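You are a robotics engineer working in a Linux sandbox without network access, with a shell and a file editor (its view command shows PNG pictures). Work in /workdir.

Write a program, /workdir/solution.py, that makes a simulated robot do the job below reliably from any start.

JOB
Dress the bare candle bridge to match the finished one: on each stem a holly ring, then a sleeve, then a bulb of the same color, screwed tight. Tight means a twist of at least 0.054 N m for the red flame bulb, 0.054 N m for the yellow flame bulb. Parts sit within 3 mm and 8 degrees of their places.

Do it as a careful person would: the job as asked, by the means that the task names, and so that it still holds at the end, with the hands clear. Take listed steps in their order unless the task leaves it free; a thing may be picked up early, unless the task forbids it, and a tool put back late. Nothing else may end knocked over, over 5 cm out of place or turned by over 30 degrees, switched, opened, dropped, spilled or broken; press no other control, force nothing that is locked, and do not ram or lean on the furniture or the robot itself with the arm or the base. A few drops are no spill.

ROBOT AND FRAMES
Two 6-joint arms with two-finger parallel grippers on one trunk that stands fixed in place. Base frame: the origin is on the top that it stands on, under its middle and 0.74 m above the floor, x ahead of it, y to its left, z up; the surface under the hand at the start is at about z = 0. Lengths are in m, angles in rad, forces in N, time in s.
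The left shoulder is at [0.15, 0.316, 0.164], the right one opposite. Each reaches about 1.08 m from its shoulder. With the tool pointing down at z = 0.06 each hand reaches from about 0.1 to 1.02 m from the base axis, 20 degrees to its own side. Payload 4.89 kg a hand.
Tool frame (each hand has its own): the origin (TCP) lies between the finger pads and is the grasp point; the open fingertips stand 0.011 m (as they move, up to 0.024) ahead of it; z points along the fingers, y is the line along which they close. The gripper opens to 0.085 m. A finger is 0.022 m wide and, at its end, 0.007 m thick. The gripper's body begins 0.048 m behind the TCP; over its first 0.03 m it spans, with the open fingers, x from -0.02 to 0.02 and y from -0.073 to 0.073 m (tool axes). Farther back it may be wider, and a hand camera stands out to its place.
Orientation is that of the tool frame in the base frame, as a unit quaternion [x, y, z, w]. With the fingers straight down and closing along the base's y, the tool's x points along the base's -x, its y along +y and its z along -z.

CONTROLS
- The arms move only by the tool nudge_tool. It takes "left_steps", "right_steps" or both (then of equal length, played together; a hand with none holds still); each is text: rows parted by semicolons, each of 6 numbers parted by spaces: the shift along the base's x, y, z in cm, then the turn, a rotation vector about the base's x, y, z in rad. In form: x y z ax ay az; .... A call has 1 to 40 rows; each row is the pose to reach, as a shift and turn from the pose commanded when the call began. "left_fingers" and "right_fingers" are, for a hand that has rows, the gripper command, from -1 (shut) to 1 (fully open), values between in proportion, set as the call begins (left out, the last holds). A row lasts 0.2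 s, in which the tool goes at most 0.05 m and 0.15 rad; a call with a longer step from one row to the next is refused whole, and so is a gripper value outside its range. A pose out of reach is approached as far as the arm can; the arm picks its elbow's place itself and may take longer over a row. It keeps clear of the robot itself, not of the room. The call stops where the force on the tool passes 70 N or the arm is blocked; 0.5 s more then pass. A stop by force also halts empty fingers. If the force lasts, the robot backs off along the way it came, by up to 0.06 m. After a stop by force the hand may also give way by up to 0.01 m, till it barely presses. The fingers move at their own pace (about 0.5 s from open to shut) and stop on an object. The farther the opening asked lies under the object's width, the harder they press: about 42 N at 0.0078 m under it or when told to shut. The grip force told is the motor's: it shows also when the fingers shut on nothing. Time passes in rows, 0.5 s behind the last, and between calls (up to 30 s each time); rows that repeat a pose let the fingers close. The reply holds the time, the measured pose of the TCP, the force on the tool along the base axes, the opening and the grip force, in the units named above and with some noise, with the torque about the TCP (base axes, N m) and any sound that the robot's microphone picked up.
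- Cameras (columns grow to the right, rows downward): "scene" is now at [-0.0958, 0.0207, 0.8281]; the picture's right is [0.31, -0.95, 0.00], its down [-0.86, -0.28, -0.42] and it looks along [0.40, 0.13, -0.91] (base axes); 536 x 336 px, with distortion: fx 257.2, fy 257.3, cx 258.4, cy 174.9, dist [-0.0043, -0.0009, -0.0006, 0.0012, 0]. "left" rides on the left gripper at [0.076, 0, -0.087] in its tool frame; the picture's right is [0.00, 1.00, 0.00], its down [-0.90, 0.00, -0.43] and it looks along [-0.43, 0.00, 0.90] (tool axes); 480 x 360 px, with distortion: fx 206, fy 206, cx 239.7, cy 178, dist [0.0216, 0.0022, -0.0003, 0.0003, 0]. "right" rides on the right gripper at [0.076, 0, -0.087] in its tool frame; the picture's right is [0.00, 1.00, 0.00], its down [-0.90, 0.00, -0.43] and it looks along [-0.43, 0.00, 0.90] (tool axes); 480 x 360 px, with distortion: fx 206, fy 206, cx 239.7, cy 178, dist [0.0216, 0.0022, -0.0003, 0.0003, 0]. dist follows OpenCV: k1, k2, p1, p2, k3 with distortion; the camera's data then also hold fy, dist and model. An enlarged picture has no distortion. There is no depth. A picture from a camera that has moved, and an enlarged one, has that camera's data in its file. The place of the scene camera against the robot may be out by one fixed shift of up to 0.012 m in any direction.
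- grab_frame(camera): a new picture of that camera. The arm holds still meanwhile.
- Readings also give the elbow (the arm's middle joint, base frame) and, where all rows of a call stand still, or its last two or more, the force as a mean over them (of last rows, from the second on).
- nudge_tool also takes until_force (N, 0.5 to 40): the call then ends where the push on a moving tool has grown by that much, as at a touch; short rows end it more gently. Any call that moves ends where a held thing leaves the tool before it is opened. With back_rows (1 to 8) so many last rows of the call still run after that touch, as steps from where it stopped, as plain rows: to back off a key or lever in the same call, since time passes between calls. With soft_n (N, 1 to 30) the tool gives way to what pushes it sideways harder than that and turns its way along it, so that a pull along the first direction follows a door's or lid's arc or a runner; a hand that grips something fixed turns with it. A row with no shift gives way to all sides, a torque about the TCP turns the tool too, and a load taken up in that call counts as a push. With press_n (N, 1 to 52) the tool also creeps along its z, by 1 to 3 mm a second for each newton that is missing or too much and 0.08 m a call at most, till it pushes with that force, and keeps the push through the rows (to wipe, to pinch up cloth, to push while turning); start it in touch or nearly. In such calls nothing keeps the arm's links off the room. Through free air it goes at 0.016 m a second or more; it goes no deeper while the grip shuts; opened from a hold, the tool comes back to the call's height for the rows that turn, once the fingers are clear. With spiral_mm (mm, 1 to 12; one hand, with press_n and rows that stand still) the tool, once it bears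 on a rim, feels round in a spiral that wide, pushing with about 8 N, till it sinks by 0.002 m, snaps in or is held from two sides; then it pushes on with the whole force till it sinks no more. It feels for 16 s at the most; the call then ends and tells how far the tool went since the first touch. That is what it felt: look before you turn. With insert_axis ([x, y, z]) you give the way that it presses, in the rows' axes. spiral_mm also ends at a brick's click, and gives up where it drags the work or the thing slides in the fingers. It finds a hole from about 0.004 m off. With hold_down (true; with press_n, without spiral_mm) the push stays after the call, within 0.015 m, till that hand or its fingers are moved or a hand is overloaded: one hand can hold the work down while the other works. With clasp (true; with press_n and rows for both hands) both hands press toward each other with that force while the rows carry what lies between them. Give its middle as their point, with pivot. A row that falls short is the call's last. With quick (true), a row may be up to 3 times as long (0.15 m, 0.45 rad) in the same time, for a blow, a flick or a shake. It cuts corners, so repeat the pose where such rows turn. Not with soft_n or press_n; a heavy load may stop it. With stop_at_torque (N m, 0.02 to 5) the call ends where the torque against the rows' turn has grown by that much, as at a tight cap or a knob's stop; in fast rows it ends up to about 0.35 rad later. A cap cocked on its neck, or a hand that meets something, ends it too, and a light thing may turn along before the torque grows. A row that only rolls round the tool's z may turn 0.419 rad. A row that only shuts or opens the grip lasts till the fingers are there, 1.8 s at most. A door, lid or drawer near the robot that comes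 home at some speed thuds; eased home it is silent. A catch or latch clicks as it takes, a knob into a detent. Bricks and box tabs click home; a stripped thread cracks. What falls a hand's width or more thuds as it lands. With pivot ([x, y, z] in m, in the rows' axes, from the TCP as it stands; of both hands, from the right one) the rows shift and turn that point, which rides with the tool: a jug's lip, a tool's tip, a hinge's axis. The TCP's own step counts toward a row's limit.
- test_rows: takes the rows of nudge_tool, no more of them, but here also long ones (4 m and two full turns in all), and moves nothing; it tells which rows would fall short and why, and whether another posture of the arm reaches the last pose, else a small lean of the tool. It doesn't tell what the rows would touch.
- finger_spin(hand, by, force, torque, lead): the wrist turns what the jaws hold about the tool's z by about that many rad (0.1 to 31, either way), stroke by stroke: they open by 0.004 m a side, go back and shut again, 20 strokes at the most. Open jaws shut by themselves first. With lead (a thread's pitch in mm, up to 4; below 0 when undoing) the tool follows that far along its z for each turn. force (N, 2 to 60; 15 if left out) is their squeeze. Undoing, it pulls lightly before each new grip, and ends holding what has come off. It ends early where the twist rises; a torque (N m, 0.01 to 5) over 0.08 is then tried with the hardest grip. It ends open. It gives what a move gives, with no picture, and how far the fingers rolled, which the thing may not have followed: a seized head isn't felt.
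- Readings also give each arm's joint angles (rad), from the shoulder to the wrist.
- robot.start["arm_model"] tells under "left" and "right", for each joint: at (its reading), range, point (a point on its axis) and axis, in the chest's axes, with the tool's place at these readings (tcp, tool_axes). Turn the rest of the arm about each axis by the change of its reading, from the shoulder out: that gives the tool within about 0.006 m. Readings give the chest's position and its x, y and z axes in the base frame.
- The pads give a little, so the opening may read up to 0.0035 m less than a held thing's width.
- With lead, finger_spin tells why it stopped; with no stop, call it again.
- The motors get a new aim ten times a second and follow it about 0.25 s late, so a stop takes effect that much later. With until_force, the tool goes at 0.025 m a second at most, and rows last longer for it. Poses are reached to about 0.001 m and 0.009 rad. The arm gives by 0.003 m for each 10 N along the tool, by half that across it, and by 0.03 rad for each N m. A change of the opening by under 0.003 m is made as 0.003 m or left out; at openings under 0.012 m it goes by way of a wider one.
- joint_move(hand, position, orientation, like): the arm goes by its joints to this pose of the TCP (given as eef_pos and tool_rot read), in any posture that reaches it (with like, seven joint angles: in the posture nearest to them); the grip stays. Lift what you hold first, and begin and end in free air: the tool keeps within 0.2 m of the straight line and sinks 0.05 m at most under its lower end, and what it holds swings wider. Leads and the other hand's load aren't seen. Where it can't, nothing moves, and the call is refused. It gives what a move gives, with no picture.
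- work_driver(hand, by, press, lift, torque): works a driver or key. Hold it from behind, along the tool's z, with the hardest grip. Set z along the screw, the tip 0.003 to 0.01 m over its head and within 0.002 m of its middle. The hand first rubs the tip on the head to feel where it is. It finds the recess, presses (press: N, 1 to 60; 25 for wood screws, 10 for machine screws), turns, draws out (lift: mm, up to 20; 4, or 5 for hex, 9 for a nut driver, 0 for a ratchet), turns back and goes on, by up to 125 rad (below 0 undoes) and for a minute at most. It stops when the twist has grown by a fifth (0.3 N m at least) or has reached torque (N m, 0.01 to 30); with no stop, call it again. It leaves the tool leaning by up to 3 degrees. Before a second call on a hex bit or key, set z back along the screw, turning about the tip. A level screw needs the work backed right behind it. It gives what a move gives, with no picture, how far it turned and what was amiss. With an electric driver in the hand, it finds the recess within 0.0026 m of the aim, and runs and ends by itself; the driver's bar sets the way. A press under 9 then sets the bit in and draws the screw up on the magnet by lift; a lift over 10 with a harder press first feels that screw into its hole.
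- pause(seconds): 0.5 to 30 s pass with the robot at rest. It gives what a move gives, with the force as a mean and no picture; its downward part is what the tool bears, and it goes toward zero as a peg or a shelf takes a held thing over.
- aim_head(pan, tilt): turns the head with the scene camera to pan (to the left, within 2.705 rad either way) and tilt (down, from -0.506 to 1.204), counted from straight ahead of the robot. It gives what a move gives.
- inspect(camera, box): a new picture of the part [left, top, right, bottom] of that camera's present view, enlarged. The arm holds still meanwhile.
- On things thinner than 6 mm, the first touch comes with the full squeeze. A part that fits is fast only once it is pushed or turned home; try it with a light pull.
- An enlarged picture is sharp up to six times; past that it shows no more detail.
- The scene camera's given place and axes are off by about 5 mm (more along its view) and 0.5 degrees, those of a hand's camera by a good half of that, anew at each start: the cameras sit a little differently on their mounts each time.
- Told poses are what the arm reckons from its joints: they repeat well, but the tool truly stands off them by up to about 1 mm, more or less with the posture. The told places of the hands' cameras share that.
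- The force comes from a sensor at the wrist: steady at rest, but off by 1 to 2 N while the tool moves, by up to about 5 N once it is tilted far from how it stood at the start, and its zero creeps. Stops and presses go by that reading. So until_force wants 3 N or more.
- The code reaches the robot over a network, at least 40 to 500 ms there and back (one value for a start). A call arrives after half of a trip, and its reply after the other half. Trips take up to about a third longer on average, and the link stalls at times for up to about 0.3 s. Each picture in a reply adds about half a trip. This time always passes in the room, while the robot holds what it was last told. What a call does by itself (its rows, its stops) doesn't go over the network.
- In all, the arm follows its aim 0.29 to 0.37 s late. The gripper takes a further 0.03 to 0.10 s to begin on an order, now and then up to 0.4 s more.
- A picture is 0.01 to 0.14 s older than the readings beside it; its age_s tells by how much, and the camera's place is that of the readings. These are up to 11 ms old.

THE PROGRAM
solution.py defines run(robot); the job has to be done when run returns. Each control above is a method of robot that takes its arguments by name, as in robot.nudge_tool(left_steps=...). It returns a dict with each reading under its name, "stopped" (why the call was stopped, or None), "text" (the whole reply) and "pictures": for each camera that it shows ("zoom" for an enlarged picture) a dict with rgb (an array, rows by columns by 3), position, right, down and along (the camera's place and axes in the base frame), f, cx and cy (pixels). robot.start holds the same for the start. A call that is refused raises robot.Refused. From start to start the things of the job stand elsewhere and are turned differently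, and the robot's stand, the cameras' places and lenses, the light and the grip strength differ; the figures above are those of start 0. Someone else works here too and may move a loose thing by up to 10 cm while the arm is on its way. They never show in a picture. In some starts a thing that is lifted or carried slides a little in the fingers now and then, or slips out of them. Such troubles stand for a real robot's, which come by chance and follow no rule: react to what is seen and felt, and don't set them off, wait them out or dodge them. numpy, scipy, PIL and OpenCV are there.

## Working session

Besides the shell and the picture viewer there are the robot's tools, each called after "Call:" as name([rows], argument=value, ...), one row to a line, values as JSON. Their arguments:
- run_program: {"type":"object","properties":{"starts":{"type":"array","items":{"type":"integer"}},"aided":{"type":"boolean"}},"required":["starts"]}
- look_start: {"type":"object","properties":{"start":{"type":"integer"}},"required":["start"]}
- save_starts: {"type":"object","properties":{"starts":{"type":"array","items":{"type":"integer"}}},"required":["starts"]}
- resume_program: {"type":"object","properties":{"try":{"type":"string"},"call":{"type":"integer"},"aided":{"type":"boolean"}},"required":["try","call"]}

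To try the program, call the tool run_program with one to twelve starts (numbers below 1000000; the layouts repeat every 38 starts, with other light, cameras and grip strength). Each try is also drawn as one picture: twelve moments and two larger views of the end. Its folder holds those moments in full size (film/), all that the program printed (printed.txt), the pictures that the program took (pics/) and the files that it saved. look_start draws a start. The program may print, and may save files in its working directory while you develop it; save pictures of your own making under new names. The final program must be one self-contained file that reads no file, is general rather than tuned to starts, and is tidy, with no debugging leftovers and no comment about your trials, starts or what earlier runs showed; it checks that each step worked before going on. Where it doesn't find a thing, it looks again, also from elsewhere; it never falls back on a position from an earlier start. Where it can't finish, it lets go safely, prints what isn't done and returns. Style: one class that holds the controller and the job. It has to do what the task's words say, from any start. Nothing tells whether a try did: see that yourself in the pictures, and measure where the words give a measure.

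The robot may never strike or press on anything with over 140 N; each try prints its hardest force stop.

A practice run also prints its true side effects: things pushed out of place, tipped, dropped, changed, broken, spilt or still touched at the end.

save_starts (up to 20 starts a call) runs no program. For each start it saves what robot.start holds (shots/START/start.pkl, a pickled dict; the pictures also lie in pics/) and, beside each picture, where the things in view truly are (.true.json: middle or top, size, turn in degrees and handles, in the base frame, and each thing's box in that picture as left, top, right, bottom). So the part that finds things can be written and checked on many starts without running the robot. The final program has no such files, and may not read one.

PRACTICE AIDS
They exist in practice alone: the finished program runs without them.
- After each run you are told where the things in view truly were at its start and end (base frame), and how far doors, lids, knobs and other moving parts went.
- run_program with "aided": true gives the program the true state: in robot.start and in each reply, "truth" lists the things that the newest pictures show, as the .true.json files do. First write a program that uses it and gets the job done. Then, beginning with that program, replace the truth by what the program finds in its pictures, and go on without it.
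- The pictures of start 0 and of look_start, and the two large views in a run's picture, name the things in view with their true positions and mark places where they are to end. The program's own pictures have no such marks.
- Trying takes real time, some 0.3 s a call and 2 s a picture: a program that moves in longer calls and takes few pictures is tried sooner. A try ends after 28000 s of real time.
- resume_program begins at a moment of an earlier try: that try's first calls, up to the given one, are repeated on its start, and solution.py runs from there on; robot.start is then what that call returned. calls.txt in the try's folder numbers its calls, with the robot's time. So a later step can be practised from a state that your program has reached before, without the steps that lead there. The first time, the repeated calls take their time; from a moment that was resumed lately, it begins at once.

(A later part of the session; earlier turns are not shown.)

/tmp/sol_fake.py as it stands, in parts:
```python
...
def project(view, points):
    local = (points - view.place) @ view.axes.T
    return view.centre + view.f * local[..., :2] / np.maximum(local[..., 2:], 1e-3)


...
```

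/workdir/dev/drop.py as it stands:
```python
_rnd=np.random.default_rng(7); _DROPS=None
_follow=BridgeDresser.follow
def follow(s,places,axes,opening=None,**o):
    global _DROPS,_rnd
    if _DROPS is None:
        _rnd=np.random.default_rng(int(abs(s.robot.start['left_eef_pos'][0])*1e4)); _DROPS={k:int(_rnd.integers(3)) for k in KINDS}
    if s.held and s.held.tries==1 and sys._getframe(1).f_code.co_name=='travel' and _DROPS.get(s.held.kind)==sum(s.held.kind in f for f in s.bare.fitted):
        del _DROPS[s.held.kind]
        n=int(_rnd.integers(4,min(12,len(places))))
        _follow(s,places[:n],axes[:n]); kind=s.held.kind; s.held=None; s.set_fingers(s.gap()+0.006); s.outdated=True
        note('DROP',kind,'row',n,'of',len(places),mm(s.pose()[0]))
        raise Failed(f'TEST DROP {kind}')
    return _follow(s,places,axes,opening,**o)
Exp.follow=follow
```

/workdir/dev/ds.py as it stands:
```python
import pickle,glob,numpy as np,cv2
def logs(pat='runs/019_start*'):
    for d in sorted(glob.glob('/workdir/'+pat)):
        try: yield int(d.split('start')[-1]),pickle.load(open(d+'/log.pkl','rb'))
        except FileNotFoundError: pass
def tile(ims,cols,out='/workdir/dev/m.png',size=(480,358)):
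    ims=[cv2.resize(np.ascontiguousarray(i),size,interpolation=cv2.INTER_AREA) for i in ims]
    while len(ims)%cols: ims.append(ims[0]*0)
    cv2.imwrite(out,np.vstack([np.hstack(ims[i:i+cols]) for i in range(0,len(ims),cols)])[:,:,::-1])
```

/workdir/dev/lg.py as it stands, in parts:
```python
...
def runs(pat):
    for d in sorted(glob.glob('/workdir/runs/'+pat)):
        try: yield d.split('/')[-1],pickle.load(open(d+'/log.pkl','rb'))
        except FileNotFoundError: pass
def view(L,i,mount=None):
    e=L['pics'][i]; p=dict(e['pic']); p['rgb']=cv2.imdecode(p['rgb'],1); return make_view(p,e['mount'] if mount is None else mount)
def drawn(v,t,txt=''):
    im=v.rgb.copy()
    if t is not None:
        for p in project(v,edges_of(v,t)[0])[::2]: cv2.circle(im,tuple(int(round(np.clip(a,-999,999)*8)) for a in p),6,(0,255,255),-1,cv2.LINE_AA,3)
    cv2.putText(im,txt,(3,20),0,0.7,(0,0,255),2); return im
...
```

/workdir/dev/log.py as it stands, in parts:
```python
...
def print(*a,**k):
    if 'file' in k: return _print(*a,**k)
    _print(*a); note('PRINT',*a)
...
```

Call:
run_program(starts=[19,24,25,26,27,28,29,30,31,32,33,34])

```text
start 19: the program ran to its end; ended at 1269 s after 452 calls; force stops 0; side effects: none; picture: runs/030_start19/film.png
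truly, at the start (base frame, m): bare candle bridge middle [0.297, 0.058, 0.071], turned 83.0 degrees; holly ring middle [0.307, 0.458, 0.006], turned -166.0 degrees; short candle sleeve middle [-0.002, 0.185, 0.03], turned 156.0 degrees; holly ring middle [0.403, 0.327, 0.006], turned 60.0 degrees; tall candle sleeve middle [0.174, 0.068, 0.043], turned -171.0 degrees; holly ring middle [0.132, 0.269, 0.006], turned -11.0 degrees; short candle sleeve middle [0.213, 0.187, 0.03], turned -8.0 degrees; red flame bulb middle [0.217, -0.256, 0.011], turned -70.0 degrees; yellow flame bulb middle [0.003, -0.13, 0.011], turned 141.0 degrees; red flame bulb middle [0.164, 0.003, 0.011], turned 160.0 degrees; finished candle bridge middle [0.46, 0.12, 0.093], turned -90.0 degrees
truly, at the end (base frame, m): bare candle bridge middle [0.297, 0.058, 0.071], turned 83.0 degrees; holly ring middle [0.307, 0.142, 0.03], turned -121.0 degrees; short candle sleeve middle [0.287, -0.026, 0.066], turned 172.0 degrees; holly ring middle [0.286, -0.026, 0.03], turned -75.0 degrees; tall candle sleeve middle [0.297, 0.058, 0.099], turned 130.0 degrees; holly ring middle [0.297, 0.059, 0.05], turned -41.0 degrees; short candle sleeve middle [0.307, 0.143, 0.066], turned -14.0 degrees; red flame bulb middle [0.307, 0.143, 0.113], turned 104.0 degrees; yellow flame bulb middle [0.297, 0.058, 0.158], turned -46.0 degrees; red flame bulb middle [0.286, -0.026, 0.113], turned 138.0 degrees
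Trying again: TEST DROP ring.
Trying again: TEST DROP sleeve.
Trying again: TEST DROP bulb.
The bulb on stem 1 is tight at 0.13 N m.
The bulb on stem 3 is tight at 0.31 N m.
The bulb on stem 2 is tight at 0.15 N m.

start 24: the program ran to its end; ended at 1154 s after 478 calls; force stops 0; side effects: none; picture: runs/030_start24/film.png
truly, at the start (base frame, m): bare candle bridge middle [0.339, -0.152, 0.071], turned -88.0 degrees; short candle sleeve middle [0.023, 0.249, 0.03], turned -52.0 degrees; holly ring middle [0.107, 0.026, 0.006], turned 108.0 degrees; tall candle sleeve middle [0.36, 0.238, 0.043], turned 129.0 degrees; holly ring middle [0.157, -0.062, 0.006], turned 68.0 degrees; short candle sleeve middle [0.132, 0.204, 0.03], turned -111.0 degrees; red flame bulb middle [0.377, 0.051, 0.011], turned -99.0 degrees; yellow flame bulb middle [0.162, -0.145, 0.011], turned 163.0 degrees; red flame bulb middle [0.276, -0.327, 0.011], turned -36.0 degrees; finished candle bridge middle [0.51, -0.03, 0.093], turned -90.0 degrees
truly, at the end (base frame, m): bare candle bridge middle [0.339, -0.152, 0.071], turned -88.0 degrees; holly ring middle [0.341, -0.238, 0.03], turned -133.0 degrees; short candle sleeve middle [0.337, -0.067, 0.066], turned -6.0 degrees; holly ring middle [0.339, -0.152, 0.05], turned 104.0 degrees; tall candle sleeve middle [0.31, 0.213, 0.021], turned 144.0 degrees; holly ring middle [0.337, -0.067, 0.03], turned -128.0 degrees; short candle sleeve middle [0.341, -0.237, 0.066], turned 99.0 degrees; red flame bulb middle [0.377, 0.051, 0.011], turned -99.0 degrees; yellow flame bulb middle [0.162, -0.145, 0.011], turned 163.0 degrees; red flame bulb middle [0.276, -0.327, 0.011], turned -36.0 degrees
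Trying again: TEST DROP ring.
Trying again: TEST DROP sleeve.
Trying again: what looked like a sleeve is none.
Trying again: no sleeve that is still needed was found within reach.
Trying again: no sleeve that is still needed was found within reach.
Trying again: no sleeve that is still needed was found within reach.
Trying again: no sleeve that is still needed was found within reach.
Trying again: no sleeve that is still needed was found within reach.
Trying again: no sleeve that is still needed was found within reach.
Trying again: what looked like a sleeve is none.
Trying again: no sleeve that is still needed was found within reach.
Trying again: the fingers did not get hold of the sleeve.
Trying again: the fingers did not get hold of the sleeve.
Trying again: the sleeve is no longer where it was.
Trying again: the sleeve is no longer where it was.
Trying again: the fingers did not get hold of the sleeve.
Not done: the sleeve on stem 2.
Not done: the bulb on stem 1.
Not done: the bulb on stem 2.
Not done: the bulb on stem 3.
Not done: screwing tight the bulb on stem 1.
Not done: screwing tight the bulb on stem 2.
Not done: screwing tight the bulb on stem 3.

start 25: the program ran to its end; ended at 1116 s after 420 calls; force stops 0; side effects: none; picture: runs/030_start25/film.png
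truly, at the start (base frame, m): bare candle bridge middle [0.382, -0.058, 0.071], turned -2.0 degrees; holly ring middle [0.254, 0.28, 0.006], turned 149.0 degrees; short candle sleeve middle [0.25, 0.046, 0.03], turned -16.0 degrees; holly ring middle [0.465, 0.049, 0.006], turned -70.0 degrees; tall candle sleeve middle [0.399, 0.048, 0.043], turned -83.0 degrees; holly ring middle [0.108, 0.034, 0.006], turned 106.0 degrees; short candle sleeve middle [0.307, 0.16, 0.03], turned 47.0 degrees; red flame bulb middle [0.445, -0.487, 0.011], turned 13.0 degrees; yellow flame bulb middle [0.283, -0.21, 0.011], turned -179.0 degrees; red flame bulb middle [0.376, -0.204, 0.011], turned 95.0 degrees; finished candle bridge middle [0.61, -0.08, 0.093], turned -90.0 degrees; peg board middle [0.38, 0.18, 0.013], turned -90.0 degrees; bulb holder middle [0.31, -0.34, 0.01], turned -90.0 degrees
truly, at the end (base frame, m): bare candle bridge middle [0.381, -0.057, 0.071], turned -2.0 degrees; holly ring middle [0.466, -0.06, 0.03], turned -150.0 degrees; short candle sleeve middle [0.466, -0.061, 0.066], turned -46.0 degrees; holly ring middle [0.297, -0.054, 0.03], turned 138.0 degrees; tall candle sleeve middle [0.382, -0.058, 0.099], turned -83.0 degrees; holly ring middle [0.381, -0.058, 0.05], turned 57.0 degrees; short candle sleeve middle [0.297, -0.054, 0.066], turned -14.0 degrees; red flame bulb middle [0.296, -0.054, 0.113], turned 159.0 degrees; yellow flame bulb middle [0.381, -0.057, 0.158], turned -120.0 degrees; red flame bulb middle [0.466, -0.06, 0.113], turned 75.0 degrees
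Trying again: TEST DROP ring.
Trying again: TEST DROP sleeve.
The bulb on stem 1 is tight at 0.14 N m.
The bulb on stem 2 is tight at 0.24 N m.
Trying again: TEST DROP bulb.
The bulb on stem 3 is tight at 0.17 N m.

start 26: the program ran to its end; ended at 1076 s after 429 calls; force stops 0; side effects: none; picture: runs/030_start26/film.png
truly, at the start (base frame, m): bare candle bridge middle [0.358, 0.03, 0.071], turned -94.0 degrees; short candle sleeve middle [0.465, 0.175, 0.03], turned 0.0 degrees; holly ring middle [0.252, 0.289, 0.006], turned 167.0 degrees; tall candle sleeve middle [0.27, 0.144, 0.043], turned -59.0 degrees; holly ring middle [0.155, 0.171, 0.006], turned -34.0 degrees; short candle sleeve middle [0.191, 0.358, 0.03], turned -155.0 degrees; red flame bulb middle [0.257, 0.077, 0.011], turned 62.0 degrees; yellow flame bulb middle [0.402, -0.261, 0.011], turned 59.0 degrees; red flame bulb middle [0.124, -0.007, 0.011], turned -119.0 degrees; finished candle bridge middle [0.56, 0.07, 0.093], turned -90.0 degrees; peg board middle [0.33, 0.33, 0.013], turned -90.0 degrees; bulb holder middle [0.26, -0.19, 0.01], turned -90.0 degrees
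truly, at the end (base frame, m): bare candle bridge middle [0.357, 0.031, 0.071], turned -94.0 degrees; holly ring middle [0.357, 0.031, 0.05], turned 31.0 degrees; short candle sleeve middle [0.363, 0.115, 0.066], turned 106.0 degrees; holly ring middle [0.362, 0.115, 0.03], turned -134.0 degrees; tall candle sleeve middle [0.356, 0.03, 0.099], turned -44.0 degrees; holly ring middle [0.351, -0.054, 0.03], turned -57.0 degrees; short candle sleeve middle [0.352, -0.054, 0.066], turned -125.0 degrees; red flame bulb middle [0.351, -0.054, 0.113], turned 81.0 degrees; yellow flame bulb middle [0.357, 0.031, 0.158], turned -73.0 degrees; red flame bulb middle [0.362, 0.115, 0.113], turned 31.0 degrees
Trying again: TEST DROP ring.
Trying again: TEST DROP sleeve.
Trying again: TEST DROP bulb.
The bulb on stem 1 is tight at 0.11 N m.
The bulb on stem 3 is tight at 0.14 N m.
The bulb on stem 2 is tight at 0.11 N m.

start 27: the program ran to its end; ended at 822 s after 438 calls; force stops 0; side effects: none; picture: runs/030_start27/film.png
truly, at the start (base frame, m): bare candle bridge middle [0.411, 0.046, 0.071], turned 112.0 degrees; holly ring middle [0.481, 0.426, 0.006], turned -29.0 degrees; short candle sleeve middle [0.24, 0.125, 0.03], turned 53.0 degrees; holly ring middle [0.244, 0.252, 0.006], turned 83.0 degrees; tall candle sleeve middle [0.288, 0.084, 0.043], turned 80.0 degrees; holly ring middle [0.208, -0.064, 0.006], turned 32.0 degrees; short candle sleeve middle [0.163, 0.1, 0.03], turned -72.0 degrees; red flame bulb middle [0.205, -0.206, 0.011], turned 50.0 degrees; yellow flame bulb middle [0.408, -0.179, 0.011], turned -126.0 degrees; red flame bulb middle [0.224, -0.26, 0.011], turned -12.0 degrees; finished candle bridge middle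 [0.61, 0.02, 0.093], turned -90.0 degrees; peg board middle [0.38, 0.28, 0.013], turned -90.0 degrees; bulb holder middle [0.31, -0.24, 0.01], turned -90.0 degrees
truly, at the end (base frame, m): bare candle bridge middle [0.411, 0.046, 0.071], turned 112.0 degrees; holly ring middle [0.443, -0.033, 0.03], turned -119.0 degrees; short candle sleeve middle [0.24, 0.125, 0.03], turned 53.0 degrees; holly ring middle [0.378, 0.124, 0.03], turned -127.0 degrees; tall candle sleeve middle [0.288, 0.084, 0.043], turned 80.0 degrees; holly ring middle [0.25, -0.02, 0.025], turned 54.0 degrees; short candle sleeve middle [0.163, 0.1, 0.03], turned -72.0 degrees; red flame bulb middle [0.205, -0.206, 0.011], turned 50.0 degrees; yellow flame bulb middle [0.408, -0.179, 0.011], turned -126.0 degrees; red flame bulb middle [0.224, -0.26, 0.011], turned -12.0 degrees
Trying again: TEST DROP ring.
Trying again: no ring that is still needed was found within reach.
Trying again: no ring that is still needed was found within reach.
Trying again: no ring that is still needed was found within reach.
Trying again: no ring that is still needed was found within reach.
Trying again: no ring that is still needed was found within reach.
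Trying again: no ring that is still needed was found within reach.
Trying again: no ring that is still needed was found within reach.
Trying again: no ring that is still needed was found within reach.
Trying again: no ring that is still needed was found within reach.
Trying again: no ring that is still needed was found within reach.
Trying again: no ring that is still needed was found within reach.
Trying again: no ring that is still needed was found within reach.
Not done: the ring on stem 2.
Not done: the sleeve on stem 1.
Not done: the sleeve on stem 2.
Not done: the sleeve on stem 3.
Not done: the bulb on stem 1.
Not done: the bulb on stem 2.
Not done: the bulb on stem 3.
Not done: screwing tight the bulb on stem 1.
Not done: screwing tight the bulb on stem 2.
Not done: screwing tight the bulb on stem 3.

start 28: the program ran to its end; ended at 654 s after 353 calls; force stops 0; side effects: none; picture: runs/030_start28/film.png
truly, at the start (base frame, m): bare candle bridge middle [0.365, -0.097, 0.071], turned 175.0 degrees; holly ring middle [0.515, 0.105, 0.006], turned 70.0 degrees; short candle sleeve middle [0.199, 0.313, 0.03], turned 50.0 degrees; holly ring middle [0.142, -0.041, 0.006], turned 79.0 degrees; tall candle sleeve middle [0.424, -0.009, 0.043], turned -61.0 degrees; holly ring middle [0.439, 0.086, 0.006], turned -173.0 degrees; short candle sleeve middle [0.18, 0.053, 0.03], turned -43.0 degrees; yellow flame bulb middle [0.306, -0.196, 0.011], turned 52.0 degrees; red flame bulb middle [0.358, -0.26, 0.011], turned 165.0 degrees; finished candle bridge middle [0.56, -0.13, 0.093], turned -90.0 degrees; peg board middle [0.33, 0.13, 0.013], turned -90.0 degrees
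truly, at the end (base frame, m): bare candle bridge middle [0.365, -0.097, 0.071], turned 175.0 degrees; holly ring middle [0.451, -0.105, 0.03], turned 39.0 degrees; short candle sleeve middle [0.281, -0.089, 0.066], turned 141.0 degrees; holly ring middle [0.365, -0.097, 0.05], turned 46.0 degrees; tall candle sleeve middle [0.427, -0.051, 0.029], turned 170.0 degrees; holly ring middle [0.28, -0.089, 0.03], turned 37.0 degrees; short candle sleeve middle [0.45, -0.105, 0.066], turned -15.0 degrees; red flame bulb middle [0.159, -0.276, 0.011], turned 111.0 degrees; yellow flame bulb middle [0.306, -0.196, 0.011], turned 52.0 degrees; red flame bulb middle [0.358, -0.26, 0.011], turned 165.0 degrees
Trying again: TEST DROP ring.
Trying again: TEST DROP sleeve.
Trying again: the sleeve is no longer where it was.
Trying again: the sleeve is no longer where it was.
Trying again: the sleeve is no longer where it was.
Trying again: the sleeve is no longer where it was.
Trying again: the sleeve is no longer where it was.
Trying again: the sleeve is no longer where it was.
Trying again: the sleeve is no longer where it was.
Trying again: the sleeve is no longer where it was.
Trying again: the sleeve is no longer where it was.
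Trying again: the sleeve is no longer where it was.
Trying again: the sleeve is no longer where it was.
Trying again: the sleeve is no longer where it was.
Trying again: the sleeve is no longer where it was.
Trying again: the sleeve is no longer where it was.
Trying again: the sleeve is no longer where it was.
Trying again: the sleeve is no longer where it was.
Trying again: the sleeve is no longer where it was.
Trying again: the sleeve is no longer where it was.
Trying again: the sleeve is no longer where it was.
Trying again: the sleeve is no longer where it was.
Not done: the sleeve on stem 2.
Not done: the bulb on stem 1.
Not done: the bulb on stem 2.
Not done: the bulb on stem 3.
Not done: screwing tight the bulb on stem 1.
Not done: screwing tight the bulb on stem 2.
Not done: screwing tight the bulb on stem 3.

start 29: the program ran to its end; ended at 1125 s after 455 calls; force stops 0; side effects: none; picture: runs/030_start29/film.png
truly, at the start (base frame, m): bare candle bridge middle [0.286, -0.129, 0.071], turned -86.0 degrees; holly ring middle [0.091, -0.054, 0.006], turned -79.0 degrees; short candle sleeve middle [0.166, 0.109, 0.012], turned -99.0 degrees; holly ring middle [0.082, 0.162, 0.006], turned 166.0 degrees; tall candle sleeve middle [0.36, -0.064, 0.043], turned 6.0 degrees; holly ring middle [0.166, -0.116, 0.006], turned -172.0 degrees; short candle sleeve middle [0.005, 0.193, 0.03], turned 87.0 degrees; yellow flame bulb middle [0.396, -0.326, 0.011], turned 61.0 degrees; red flame bulb middle [0.411, -0.409, 0.011], turned -55.0 degrees; finished candle bridge middle [0.56, -0.13, 0.093], turned -90.0 degrees; bulb holder middle [0.26, -0.39, 0.01], turned -90.0 degrees
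truly, at the end (base frame, m): bare candle bridge middle [0.286, -0.129, 0.071], turned -87.0 degrees; holly ring middle [0.286, -0.128, 0.05], turned -110.0 degrees; short candle sleeve middle [0.281, -0.044, 0.066], turned -151.0 degrees; holly ring middle [0.29, -0.214, 0.03], turned 114.0 degrees; tall candle sleeve middle [0.286, -0.128, 0.099], turned 5.0 degrees; holly ring middle [0.28, -0.044, 0.03], turned -157.0 degrees; short candle sleeve middle [0.291, -0.213, 0.066], turned 2.0 degrees; red flame bulb middle [0.28, -0.044, 0.113], turned -90.0 degrees; yellow flame bulb middle [0.286, -0.129, 0.158], turned -49.0 degrees; red flame bulb middle [0.291, -0.214, 0.113], turned -1.0 degrees
Trying again: TEST DROP ring.
Trying again: TEST DROP sleeve.
The bulb on stem 1 is tight at 0.11 N m.
Trying again: TEST DROP bulb.
The bulb on stem 3 is tight at 0.13 N m.
The bulb on stem 2 is tight at 0.14 N m.

start 30: the program ran to its end; ended at 1287 s after 431 calls; force stops 0; side effects: none; picture: runs/030_start30/film.png
truly, at the start (base frame, m): bare candle bridge middle [0.415, -0.043, 0.071], turned 6.0 degrees; holly ring middle [0.477, 0.259, 0.006], turned -30.0 degrees; short candle sleeve middle [0.328, 0.387, 0.03], turned -115.0 degrees; holly ring middle [0.179, 0.091, 0.006], turned 17.0 degrees; tall candle sleeve middle [0.246, 0.197, 0.043], turned -36.0 degrees; holly ring middle [0.274, 0.293, 0.006], turned 132.0 degrees; short candle sleeve middle [0.358, -0.174, 0.03], turned 156.0 degrees; red flame bulb middle [0.238, -0.034, 0.011], turned 83.0 degrees; yellow flame bulb middle [0.097, -0.203, 0.011], turned 168.0 degrees; red flame bulb middle [0.403, -0.285, 0.011], turned 22.0 degrees; finished candle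 bridge middle [0.61, -0.03, 0.093], turned -90.0 degrees; peg board middle [0.38, 0.23, 0.013], turned -90.0 degrees; bulb holder middle [0.31, -0.29, 0.01], turned -90.0 degrees
truly, at the end (base frame, m): bare candle bridge middle [0.414, -0.043, 0.071], turned 5.0 degrees; holly ring middle [0.329, -0.05, 0.03], turned -165.0 degrees; short candle sleeve middle [0.329, -0.051, 0.066], turned 154.0 degrees; holly ring middle [0.413, -0.042, 0.05], turned 110.0 degrees; tall candle sleeve middle [0.414, -0.043, 0.099], turned -67.0 degrees; holly ring middle [0.498, -0.035, 0.03], turned -138.0 degrees; short candle sleeve middle [0.499, -0.035, 0.066], turned -44.0 degrees; red flame bulb middle [0.329, -0.05, 0.113], turned -150.0 degrees; yellow flame bulb middle [0.414, -0.043, 0.158], turned -134.0 degrees; red flame bulb middle [0.498, -0.035, 0.113], turned 13.0 degrees
Trying again: TEST DROP ring.
Trying again: TEST DROP sleeve.
The bulb on stem 1 is tight at 0.17 N m.
Trying again: TEST DROP bulb.
The bulb on stem 3 is tight at 0.11 N m.
The bulb on stem 2 is tight at 0.15 N m.

start 31: the program ran to its end; ended at 1160 s after 422 calls; force stops 0; side effects: none; picture: runs/030_start31/film.png
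truly, at the start (base frame, m): bare candle bridge middle [0.305, -0.069, 0.071], turned -91.0 degrees; holly ring middle [0.158, 0.278, 0.006], turned -23.0 degrees; short candle sleeve middle [0.204, 0.199, 0.03], turned -109.0 degrees; holly ring middle [0.21, 0.0, 0.006], turned -118.0 degrees; tall candle sleeve middle [0.198, 0.124, 0.043], turned -58.0 degrees; holly ring middle [0.437, -0.092, 0.006], turned 109.0 degrees; short candle sleeve middle [0.313, 0.109, 0.03], turned -122.0 degrees; red flame bulb middle [0.405, 0.03, 0.011], turned 172.0 degrees; yellow flame bulb middle [0.183, -0.122, 0.011], turned -113.0 degrees; red flame bulb middle [0.19, -0.229, 0.011], turned 17.0 degrees; finished candle bridge middle [0.61, -0.08, 0.093], turned -90.0 degrees; peg board middle [0.38, 0.18, 0.013], turned -90.0 degrees; bulb holder middle [0.31, -0.34, 0.01], turned -90.0 degrees
truly, at the end (base frame, m): bare candle bridge middle [0.304, -0.068, 0.071], turned -91.0 degrees; holly ring middle [0.303, -0.153, 0.03], turned -113.0 degrees; short candle sleeve middle [0.305, 0.017, 0.066], turned 164.0 degrees; holly ring middle [0.303, -0.068, 0.05], turned -144.0 degrees; tall candle sleeve middle [0.304, -0.068, 0.099], turned -58.0 degrees; holly ring middle [0.305, 0.017, 0.03], turned -87.0 degrees; short candle sleeve middle [0.302, -0.153, 0.066], turned 118.0 degrees; red flame bulb middle [0.303, -0.153, 0.113], turned 1.0 degrees; yellow flame bulb middle [0.304, -0.068, 0.158], turned 64.0 degrees; red flame bulb middle [0.304, 0.017, 0.113], turned -17.0 degrees
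Trying again: TEST DROP ring.
Trying again: TEST DROP sleeve.
The bulb on stem 1 is tight at 0.13 N m.
Trying again: TEST DROP bulb.
The bulb on stem 3 is tight at 0.08 N m.
The bulb on stem 2 is tight at 0.07 N m.

start 32: the program ran to its end; ended at 1441 s after 502 calls; force stops 0; side effects: none; picture: runs/030_start32/film.png
truly, at the start (base frame, m): bare candle bridge middle [0.329, 0.154, 0.071], turned -92.0 degrees; holly ring middle [0.483, 0.248, 0.006], turned 170.0 degrees; short candle sleeve middle [0.2, 0.432, 0.03], turned 153.0 degrees; holly ring middle [0.095, 0.164, 0.006], turned -105.0 degrees; tall candle sleeve middle [0.29, 0.399, 0.043], turned -160.0 degrees; holly ring middle [0.433, 0.13, 0.006], turned 115.0 degrees; short candle sleeve middle [0.486, 0.115, 0.03], turned 95.0 degrees; red flame bulb middle [0.204, 0.012, 0.011], turned -180.0 degrees; yellow flame bulb middle [0.392, -0.02, 0.011], turned 84.0 degrees; red flame bulb middle [0.148, -0.284, 0.011], turned -103.0 degrees; peg board middle [0.38, 0.38, 0.013], turned -90.0 degrees; finished candle bridge middle [0.61, 0.12, 0.093], turned -90.0 degrees; bulb holder middle [0.31, -0.14, 0.01], turned -90.0 degrees
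truly, at the end (base frame, m): bare candle bridge middle [0.328, 0.153, 0.071], turned -92.0 degrees; holly ring middle [0.328, 0.153, 0.05], turned 91.0 degrees; short candle sleeve middle [0.325, 0.068, 0.066], turned 152.0 degrees; holly ring middle [0.331, 0.237, 0.03], turned 0.0 degrees; tall candle sleeve middle [0.329, 0.153, 0.099], turned -101.0 degrees; holly ring middle [0.325, 0.068, 0.03], turned -49.0 degrees; short candle sleeve middle [0.331, 0.238, 0.066], turned 122.0 degrees; red flame bulb middle [0.325, 0.068, 0.113], turned 93.0 degrees; yellow flame bulb middle [0.328, 0.153, 0.158], turned -129.0 degrees; red flame bulb middle [0.331, 0.238, 0.113], turned 106.0 degrees
Trying again: TEST DROP ring.
Trying again: TEST DROP sleeve.
Trying again: the bulb is no longer where it was.
Trying again: the bulb is no longer where it was.
The bulb on stem 1 is tight at 0.15 N m.
The bulb on stem 2 is tight at 0.17 N m.
Trying again: TEST DROP bulb.
Trying again: what looked like a bulb is none.
The bulb on stem 3 is tight at 0.14 N m.

start 33: the program ran to its end; ended at 1222 s after 420 calls; force stops 0; side effects: none; picture: runs/030_start33/film.png
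truly, at the start (base frame, m): bare candle bridge middle [0.26, -0.115, 0.071], turned -134.0 degrees; short candle sleeve middle [0.22, 0.203, 0.03], turned 120.0 degrees; holly ring middle [0.38, 0.082, 0.006], turned 13.0 degrees; tall candle sleeve middle [0.293, 0.302, 0.011], turned -73.0 degrees; holly ring middle [0.377, 0.328, 0.006], turned -135.0 degrees; short candle sleeve middle [0.127, 0.156, 0.03], turned 78.0 degrees; red flame bulb middle [0.423, -0.188, 0.011], turned -83.0 degrees; yellow flame bulb middle [0.363, -0.286, 0.011], turned 67.0 degrees; red flame bulb middle [0.292, -0.32, 0.011], turned 179.0 degrees; finished candle bridge middle [0.51, -0.08, 0.093], turned -90.0 degrees; peg board middle [0.28, 0.18, 0.013], turned -90.0 degrees; bulb holder middle [0.21, -0.34, 0.01], turned -90.0 degrees
truly, at the end (base frame, m): bare candle bridge middle [0.26, -0.114, 0.071], turned -135.0 degrees; holly ring middle [0.32, -0.053, 0.03], turned 108.0 degrees; short candle sleeve middle [0.32, -0.054, 0.066], turned 179.0 degrees; holly ring middle [0.26, -0.114, 0.05], turned 57.0 degrees; tall candle sleeve middle [0.26, -0.114, 0.099], turned -105.0 degrees; holly ring middle [0.201, -0.175, 0.03], turned 45.0 degrees; short candle sleeve middle [0.201, -0.174, 0.066], turned 103.0 degrees; red flame bulb middle [0.2, -0.175, 0.113], turned -134.0 degrees; yellow flame bulb middle [0.26, -0.114, 0.158], turned -84.0 degrees; red flame bulb middle [0.32, -0.054, 0.113], turned -36.0 degrees
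Trying again: TEST DROP ring.
Trying again: TEST DROP sleeve.
Trying again: TEST DROP bulb.
The bulb on stem 1 is tight at 0.17 N m.
The bulb on stem 3 is tight at 0.12 N m.
The bulb on stem 2 is tight at 0.12 N m.

start 34: the program ran to its end; ended at 1318 s after 436 calls; force stops 0; side effects: none; picture: runs/030_start34/film.png
truly, at the start (base frame, m): bare candle bridge middle [0.278, -0.032, 0.071], turned 176.0 degrees; holly ring middle [0.372, 0.406, 0.006], turned -152.0 degrees; short candle sleeve middle [0.261, 0.069, 0.03], turned -145.0 degrees; holly ring middle [0.098, 0.23, 0.006], turned 179.0 degrees; tall candle sleeve middle [0.216, 0.235, 0.043], turned -160.0 degrees; holly ring middle [0.109, 0.154, 0.006], turned -122.0 degrees; short candle sleeve middle [0.375, 0.152, 0.03], turned -168.0 degrees; red flame bulb middle [0.089, -0.148, 0.011], turned -105.0 degrees; yellow flame bulb middle [0.35, -0.229, 0.011], turned -19.0 degrees; red flame bulb middle [-0.009, -0.141, 0.011], turned -48.0 degrees; finished candle bridge middle [0.51, 0.02, 0.093], turned -90.0 degrees; peg board middle [0.28, 0.28, 0.013], turned -90.0 degrees; bulb holder middle [0.21, -0.24, 0.01], turned -90.0 degrees
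truly, at the end (base frame, m): bare candle bridge middle [0.276, -0.033, 0.071], turned 176.0 degrees; holly ring middle [0.276, -0.033, 0.05], turned 163.0 degrees; short candle sleeve middle [0.361, -0.039, 0.066], turned -131.0 degrees; holly ring middle [0.192, -0.028, 0.03], turned -20.0 degrees; tall candle sleeve middle [0.276, -0.033, 0.099], turned -85.0 degrees; holly ring middle [0.361, -0.039, 0.03], turned -106.0 degrees; short candle sleeve middle [0.191, -0.028, 0.066], turned -178.0 degrees; red flame bulb middle [0.191, -0.027, 0.113], turned -179.0 degrees; yellow flame bulb middle [0.276, -0.033, 0.158], turned -76.0 degrees; red flame bulb middle [0.361, -0.038, 0.113], turned 167.0 degrees
Trying again: TEST DROP ring.
Trying again: TEST DROP sleeve.
The bulb on stem 1 is tight at 0.09 N m.
Trying again: TEST DROP bulb.
The bulb on stem 3 is tight at 0.15 N m.
The bulb on stem 2 is tight at 0.15 N m.
```

```bash
cd /workdir
cat > dev/tw.py <<'E'
import re,glob,sys
for r in sorted(glob.glob('/workdir/runs/'+sys.argv[1])):
    seq=[];out=[]
    for l in open(r+'/log.txt'):
        m=re.search(r'(twist_after|set_fingers|spin) p .* Tz (\S+) gap (\S+)',l)
        if m and m.group(1)=='twist_after': seq.append(m.group(2)); g=m.group(3)
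        elif m and m.group(1)=='spin' or 'PRINT' in l:
            if seq: out.append(' '.join(str(int(round(100*float(x)))) for x in seq)); seq=[]
    print(r[-11:],' | '.join(out[:14]))
E
python3 dev/tw.py '030_*'; for s in 24 28; do grep -A200 "DROP sleeve row" runs/030_start$s/log.txt | grep "sleeve" | grep -v check_stems | head -12 | cut -c1-160; done
```

```text
030_start19 2 9 12 11 13 13 11 11 12 18 | 1 32 | 0 9 7 8 9 9 8 9 8 9 10 20
030_start24 
030_start25 
030_start26 
030_start27 
030_start28 
030_start29 
030_start30 
030_start31 
030_start32 
030_start33 
030_start34 
 467.2 DROP sleeve row 4 of 19 [363.3, 235.7, 286.8]
 467.2 PRINT Trying again: TEST DROP sleeve.
 541.9   part sleeve None 0.06000000000000001 [606.4, 599.1, 11.7] [1.0, -0.01, -0.0] 0.52
 541.9 #240 examine left ('sleeve', None, 0.06000000000000001, [606.4, 599.1, 11.7], [1.0, -0.01, -0.0])
 550.3   fit examine sleeve pic 97 score 0.39 at [599.0, 606.4, 12.1] dfoot [-7.4, 6.6, 0.3] daxis 1.3 z -0.001
 550.3 PRINT Trying again: what looked like a sleeve is none.
 550.3 PRINT Trying again: no sleeve that is still needed was found within reach.
 599.1 PRINT Trying again: no sleeve that is still needed was found within reach.
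 668.9 PRINT Trying again: no sleeve that is still needed was found within reach.
 742.2 PRINT Trying again: no sleeve that is still needed was found within reach.
 817.8 PRINT Trying again: no sleeve that is still needed was found within reach.
 890.6 PRINT Trying again: no sleeve that is still needed was found within reach.
 377.0 DROP sleeve row 7 of 12 [379.4, -42.6, 318.3]
 377.0 PRINT Trying again: TEST DROP sleeve.
 418.6   part sleeve None 0.06 [433.1, -43.8, 11.7] [-0.5, -0.86, 0.0] 0.79
 418.6 #235 examine left ('sleeve', None, 0.06, [433.1, -43.8, 11.7], [-0.5, -0.86, 0.0])
 423.8   fit examine sleeve pic 97 score 0.41 at [436.5, -44.8, 15.7] dfoot [-0.4, -0.1, 4.0] daxis 0.5 z 0.004
 423.8 #238 pick left ('sleeve', None, 0.06, [436.6, -44.8, 11.7], [-0.37, -0.93, 0.0])
 429.3   fit pick sleeve pic 98 score 0.27 at [436.6, -42.8, 13.2] dfoot [1.0, 1.5, 1.5] daxis 2.0 z 0.004
 429.3 PRINT Trying again: the sleeve is no longer where it was.
 429.3 #240 examine left ('sleeve', None, 0.06, [436.6, -44.8, 11.7], [-0.37, -0.93, 0.0])
 433.7   fit examine sleeve pic 100 score 0.43 at [436.2, -44.8, 15.1] dfoot [-0.3, -0.2, 3.4] daxis 0.3 z 0.004
 433.7 #243 pick left ('sleeve', None, 0.06, [436.2, -44.8, 11.7], [-0.39, -0.92, 0.0])
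 438.5   fit pick sleeve pic 101 score 0.28 at [436.5, -42.6, 13.2] dfoot [1.0, 1.9, 1.5] daxis 1.4 z 0.005
```

```bash
cd /workdir; cat > dev/t44.py <<'E'
import sys; sys.argv=['x']
exec(open('/workdir/dev/lg.py').read())
ims=[]
for r,P in (('030_start24',[0.31,0.213,0.021]),('030_start27',[0.25,-0.02,0.025]),('030_start28',[0.427,-0.051,0.029])):
    (_,L),=runs(r); P=np.array(P); c=[]
    for i,e in list(enumerate(L['pics']))[-40:]:
        v=view(L,i); p=project(v,P)
        if (p>40).all() and (p<np.array(v.rgb.shape[1::-1])-40).all():
            c.append((e['wide'],i,p))
    w=[x for x in c if x[0]][:2]; z=[x for x in c if not x[0]][-2:]
    for x in (w+z+w+w)[:4]:
        F={f['pic']:f for f in L['fits']}; f=F.get(x[1])
        ims.append(drawn(view(L,x[1]),f and Rec(**{'gripped':False,**f['after']}),'%s %d %s'%(r[-2:],x[1],'%s %.2f'%(f['who'],f['after']['score']) if f else '')))
tile(ims,4)
E
python3 dev/t44.py
```

```text
(no output)
```

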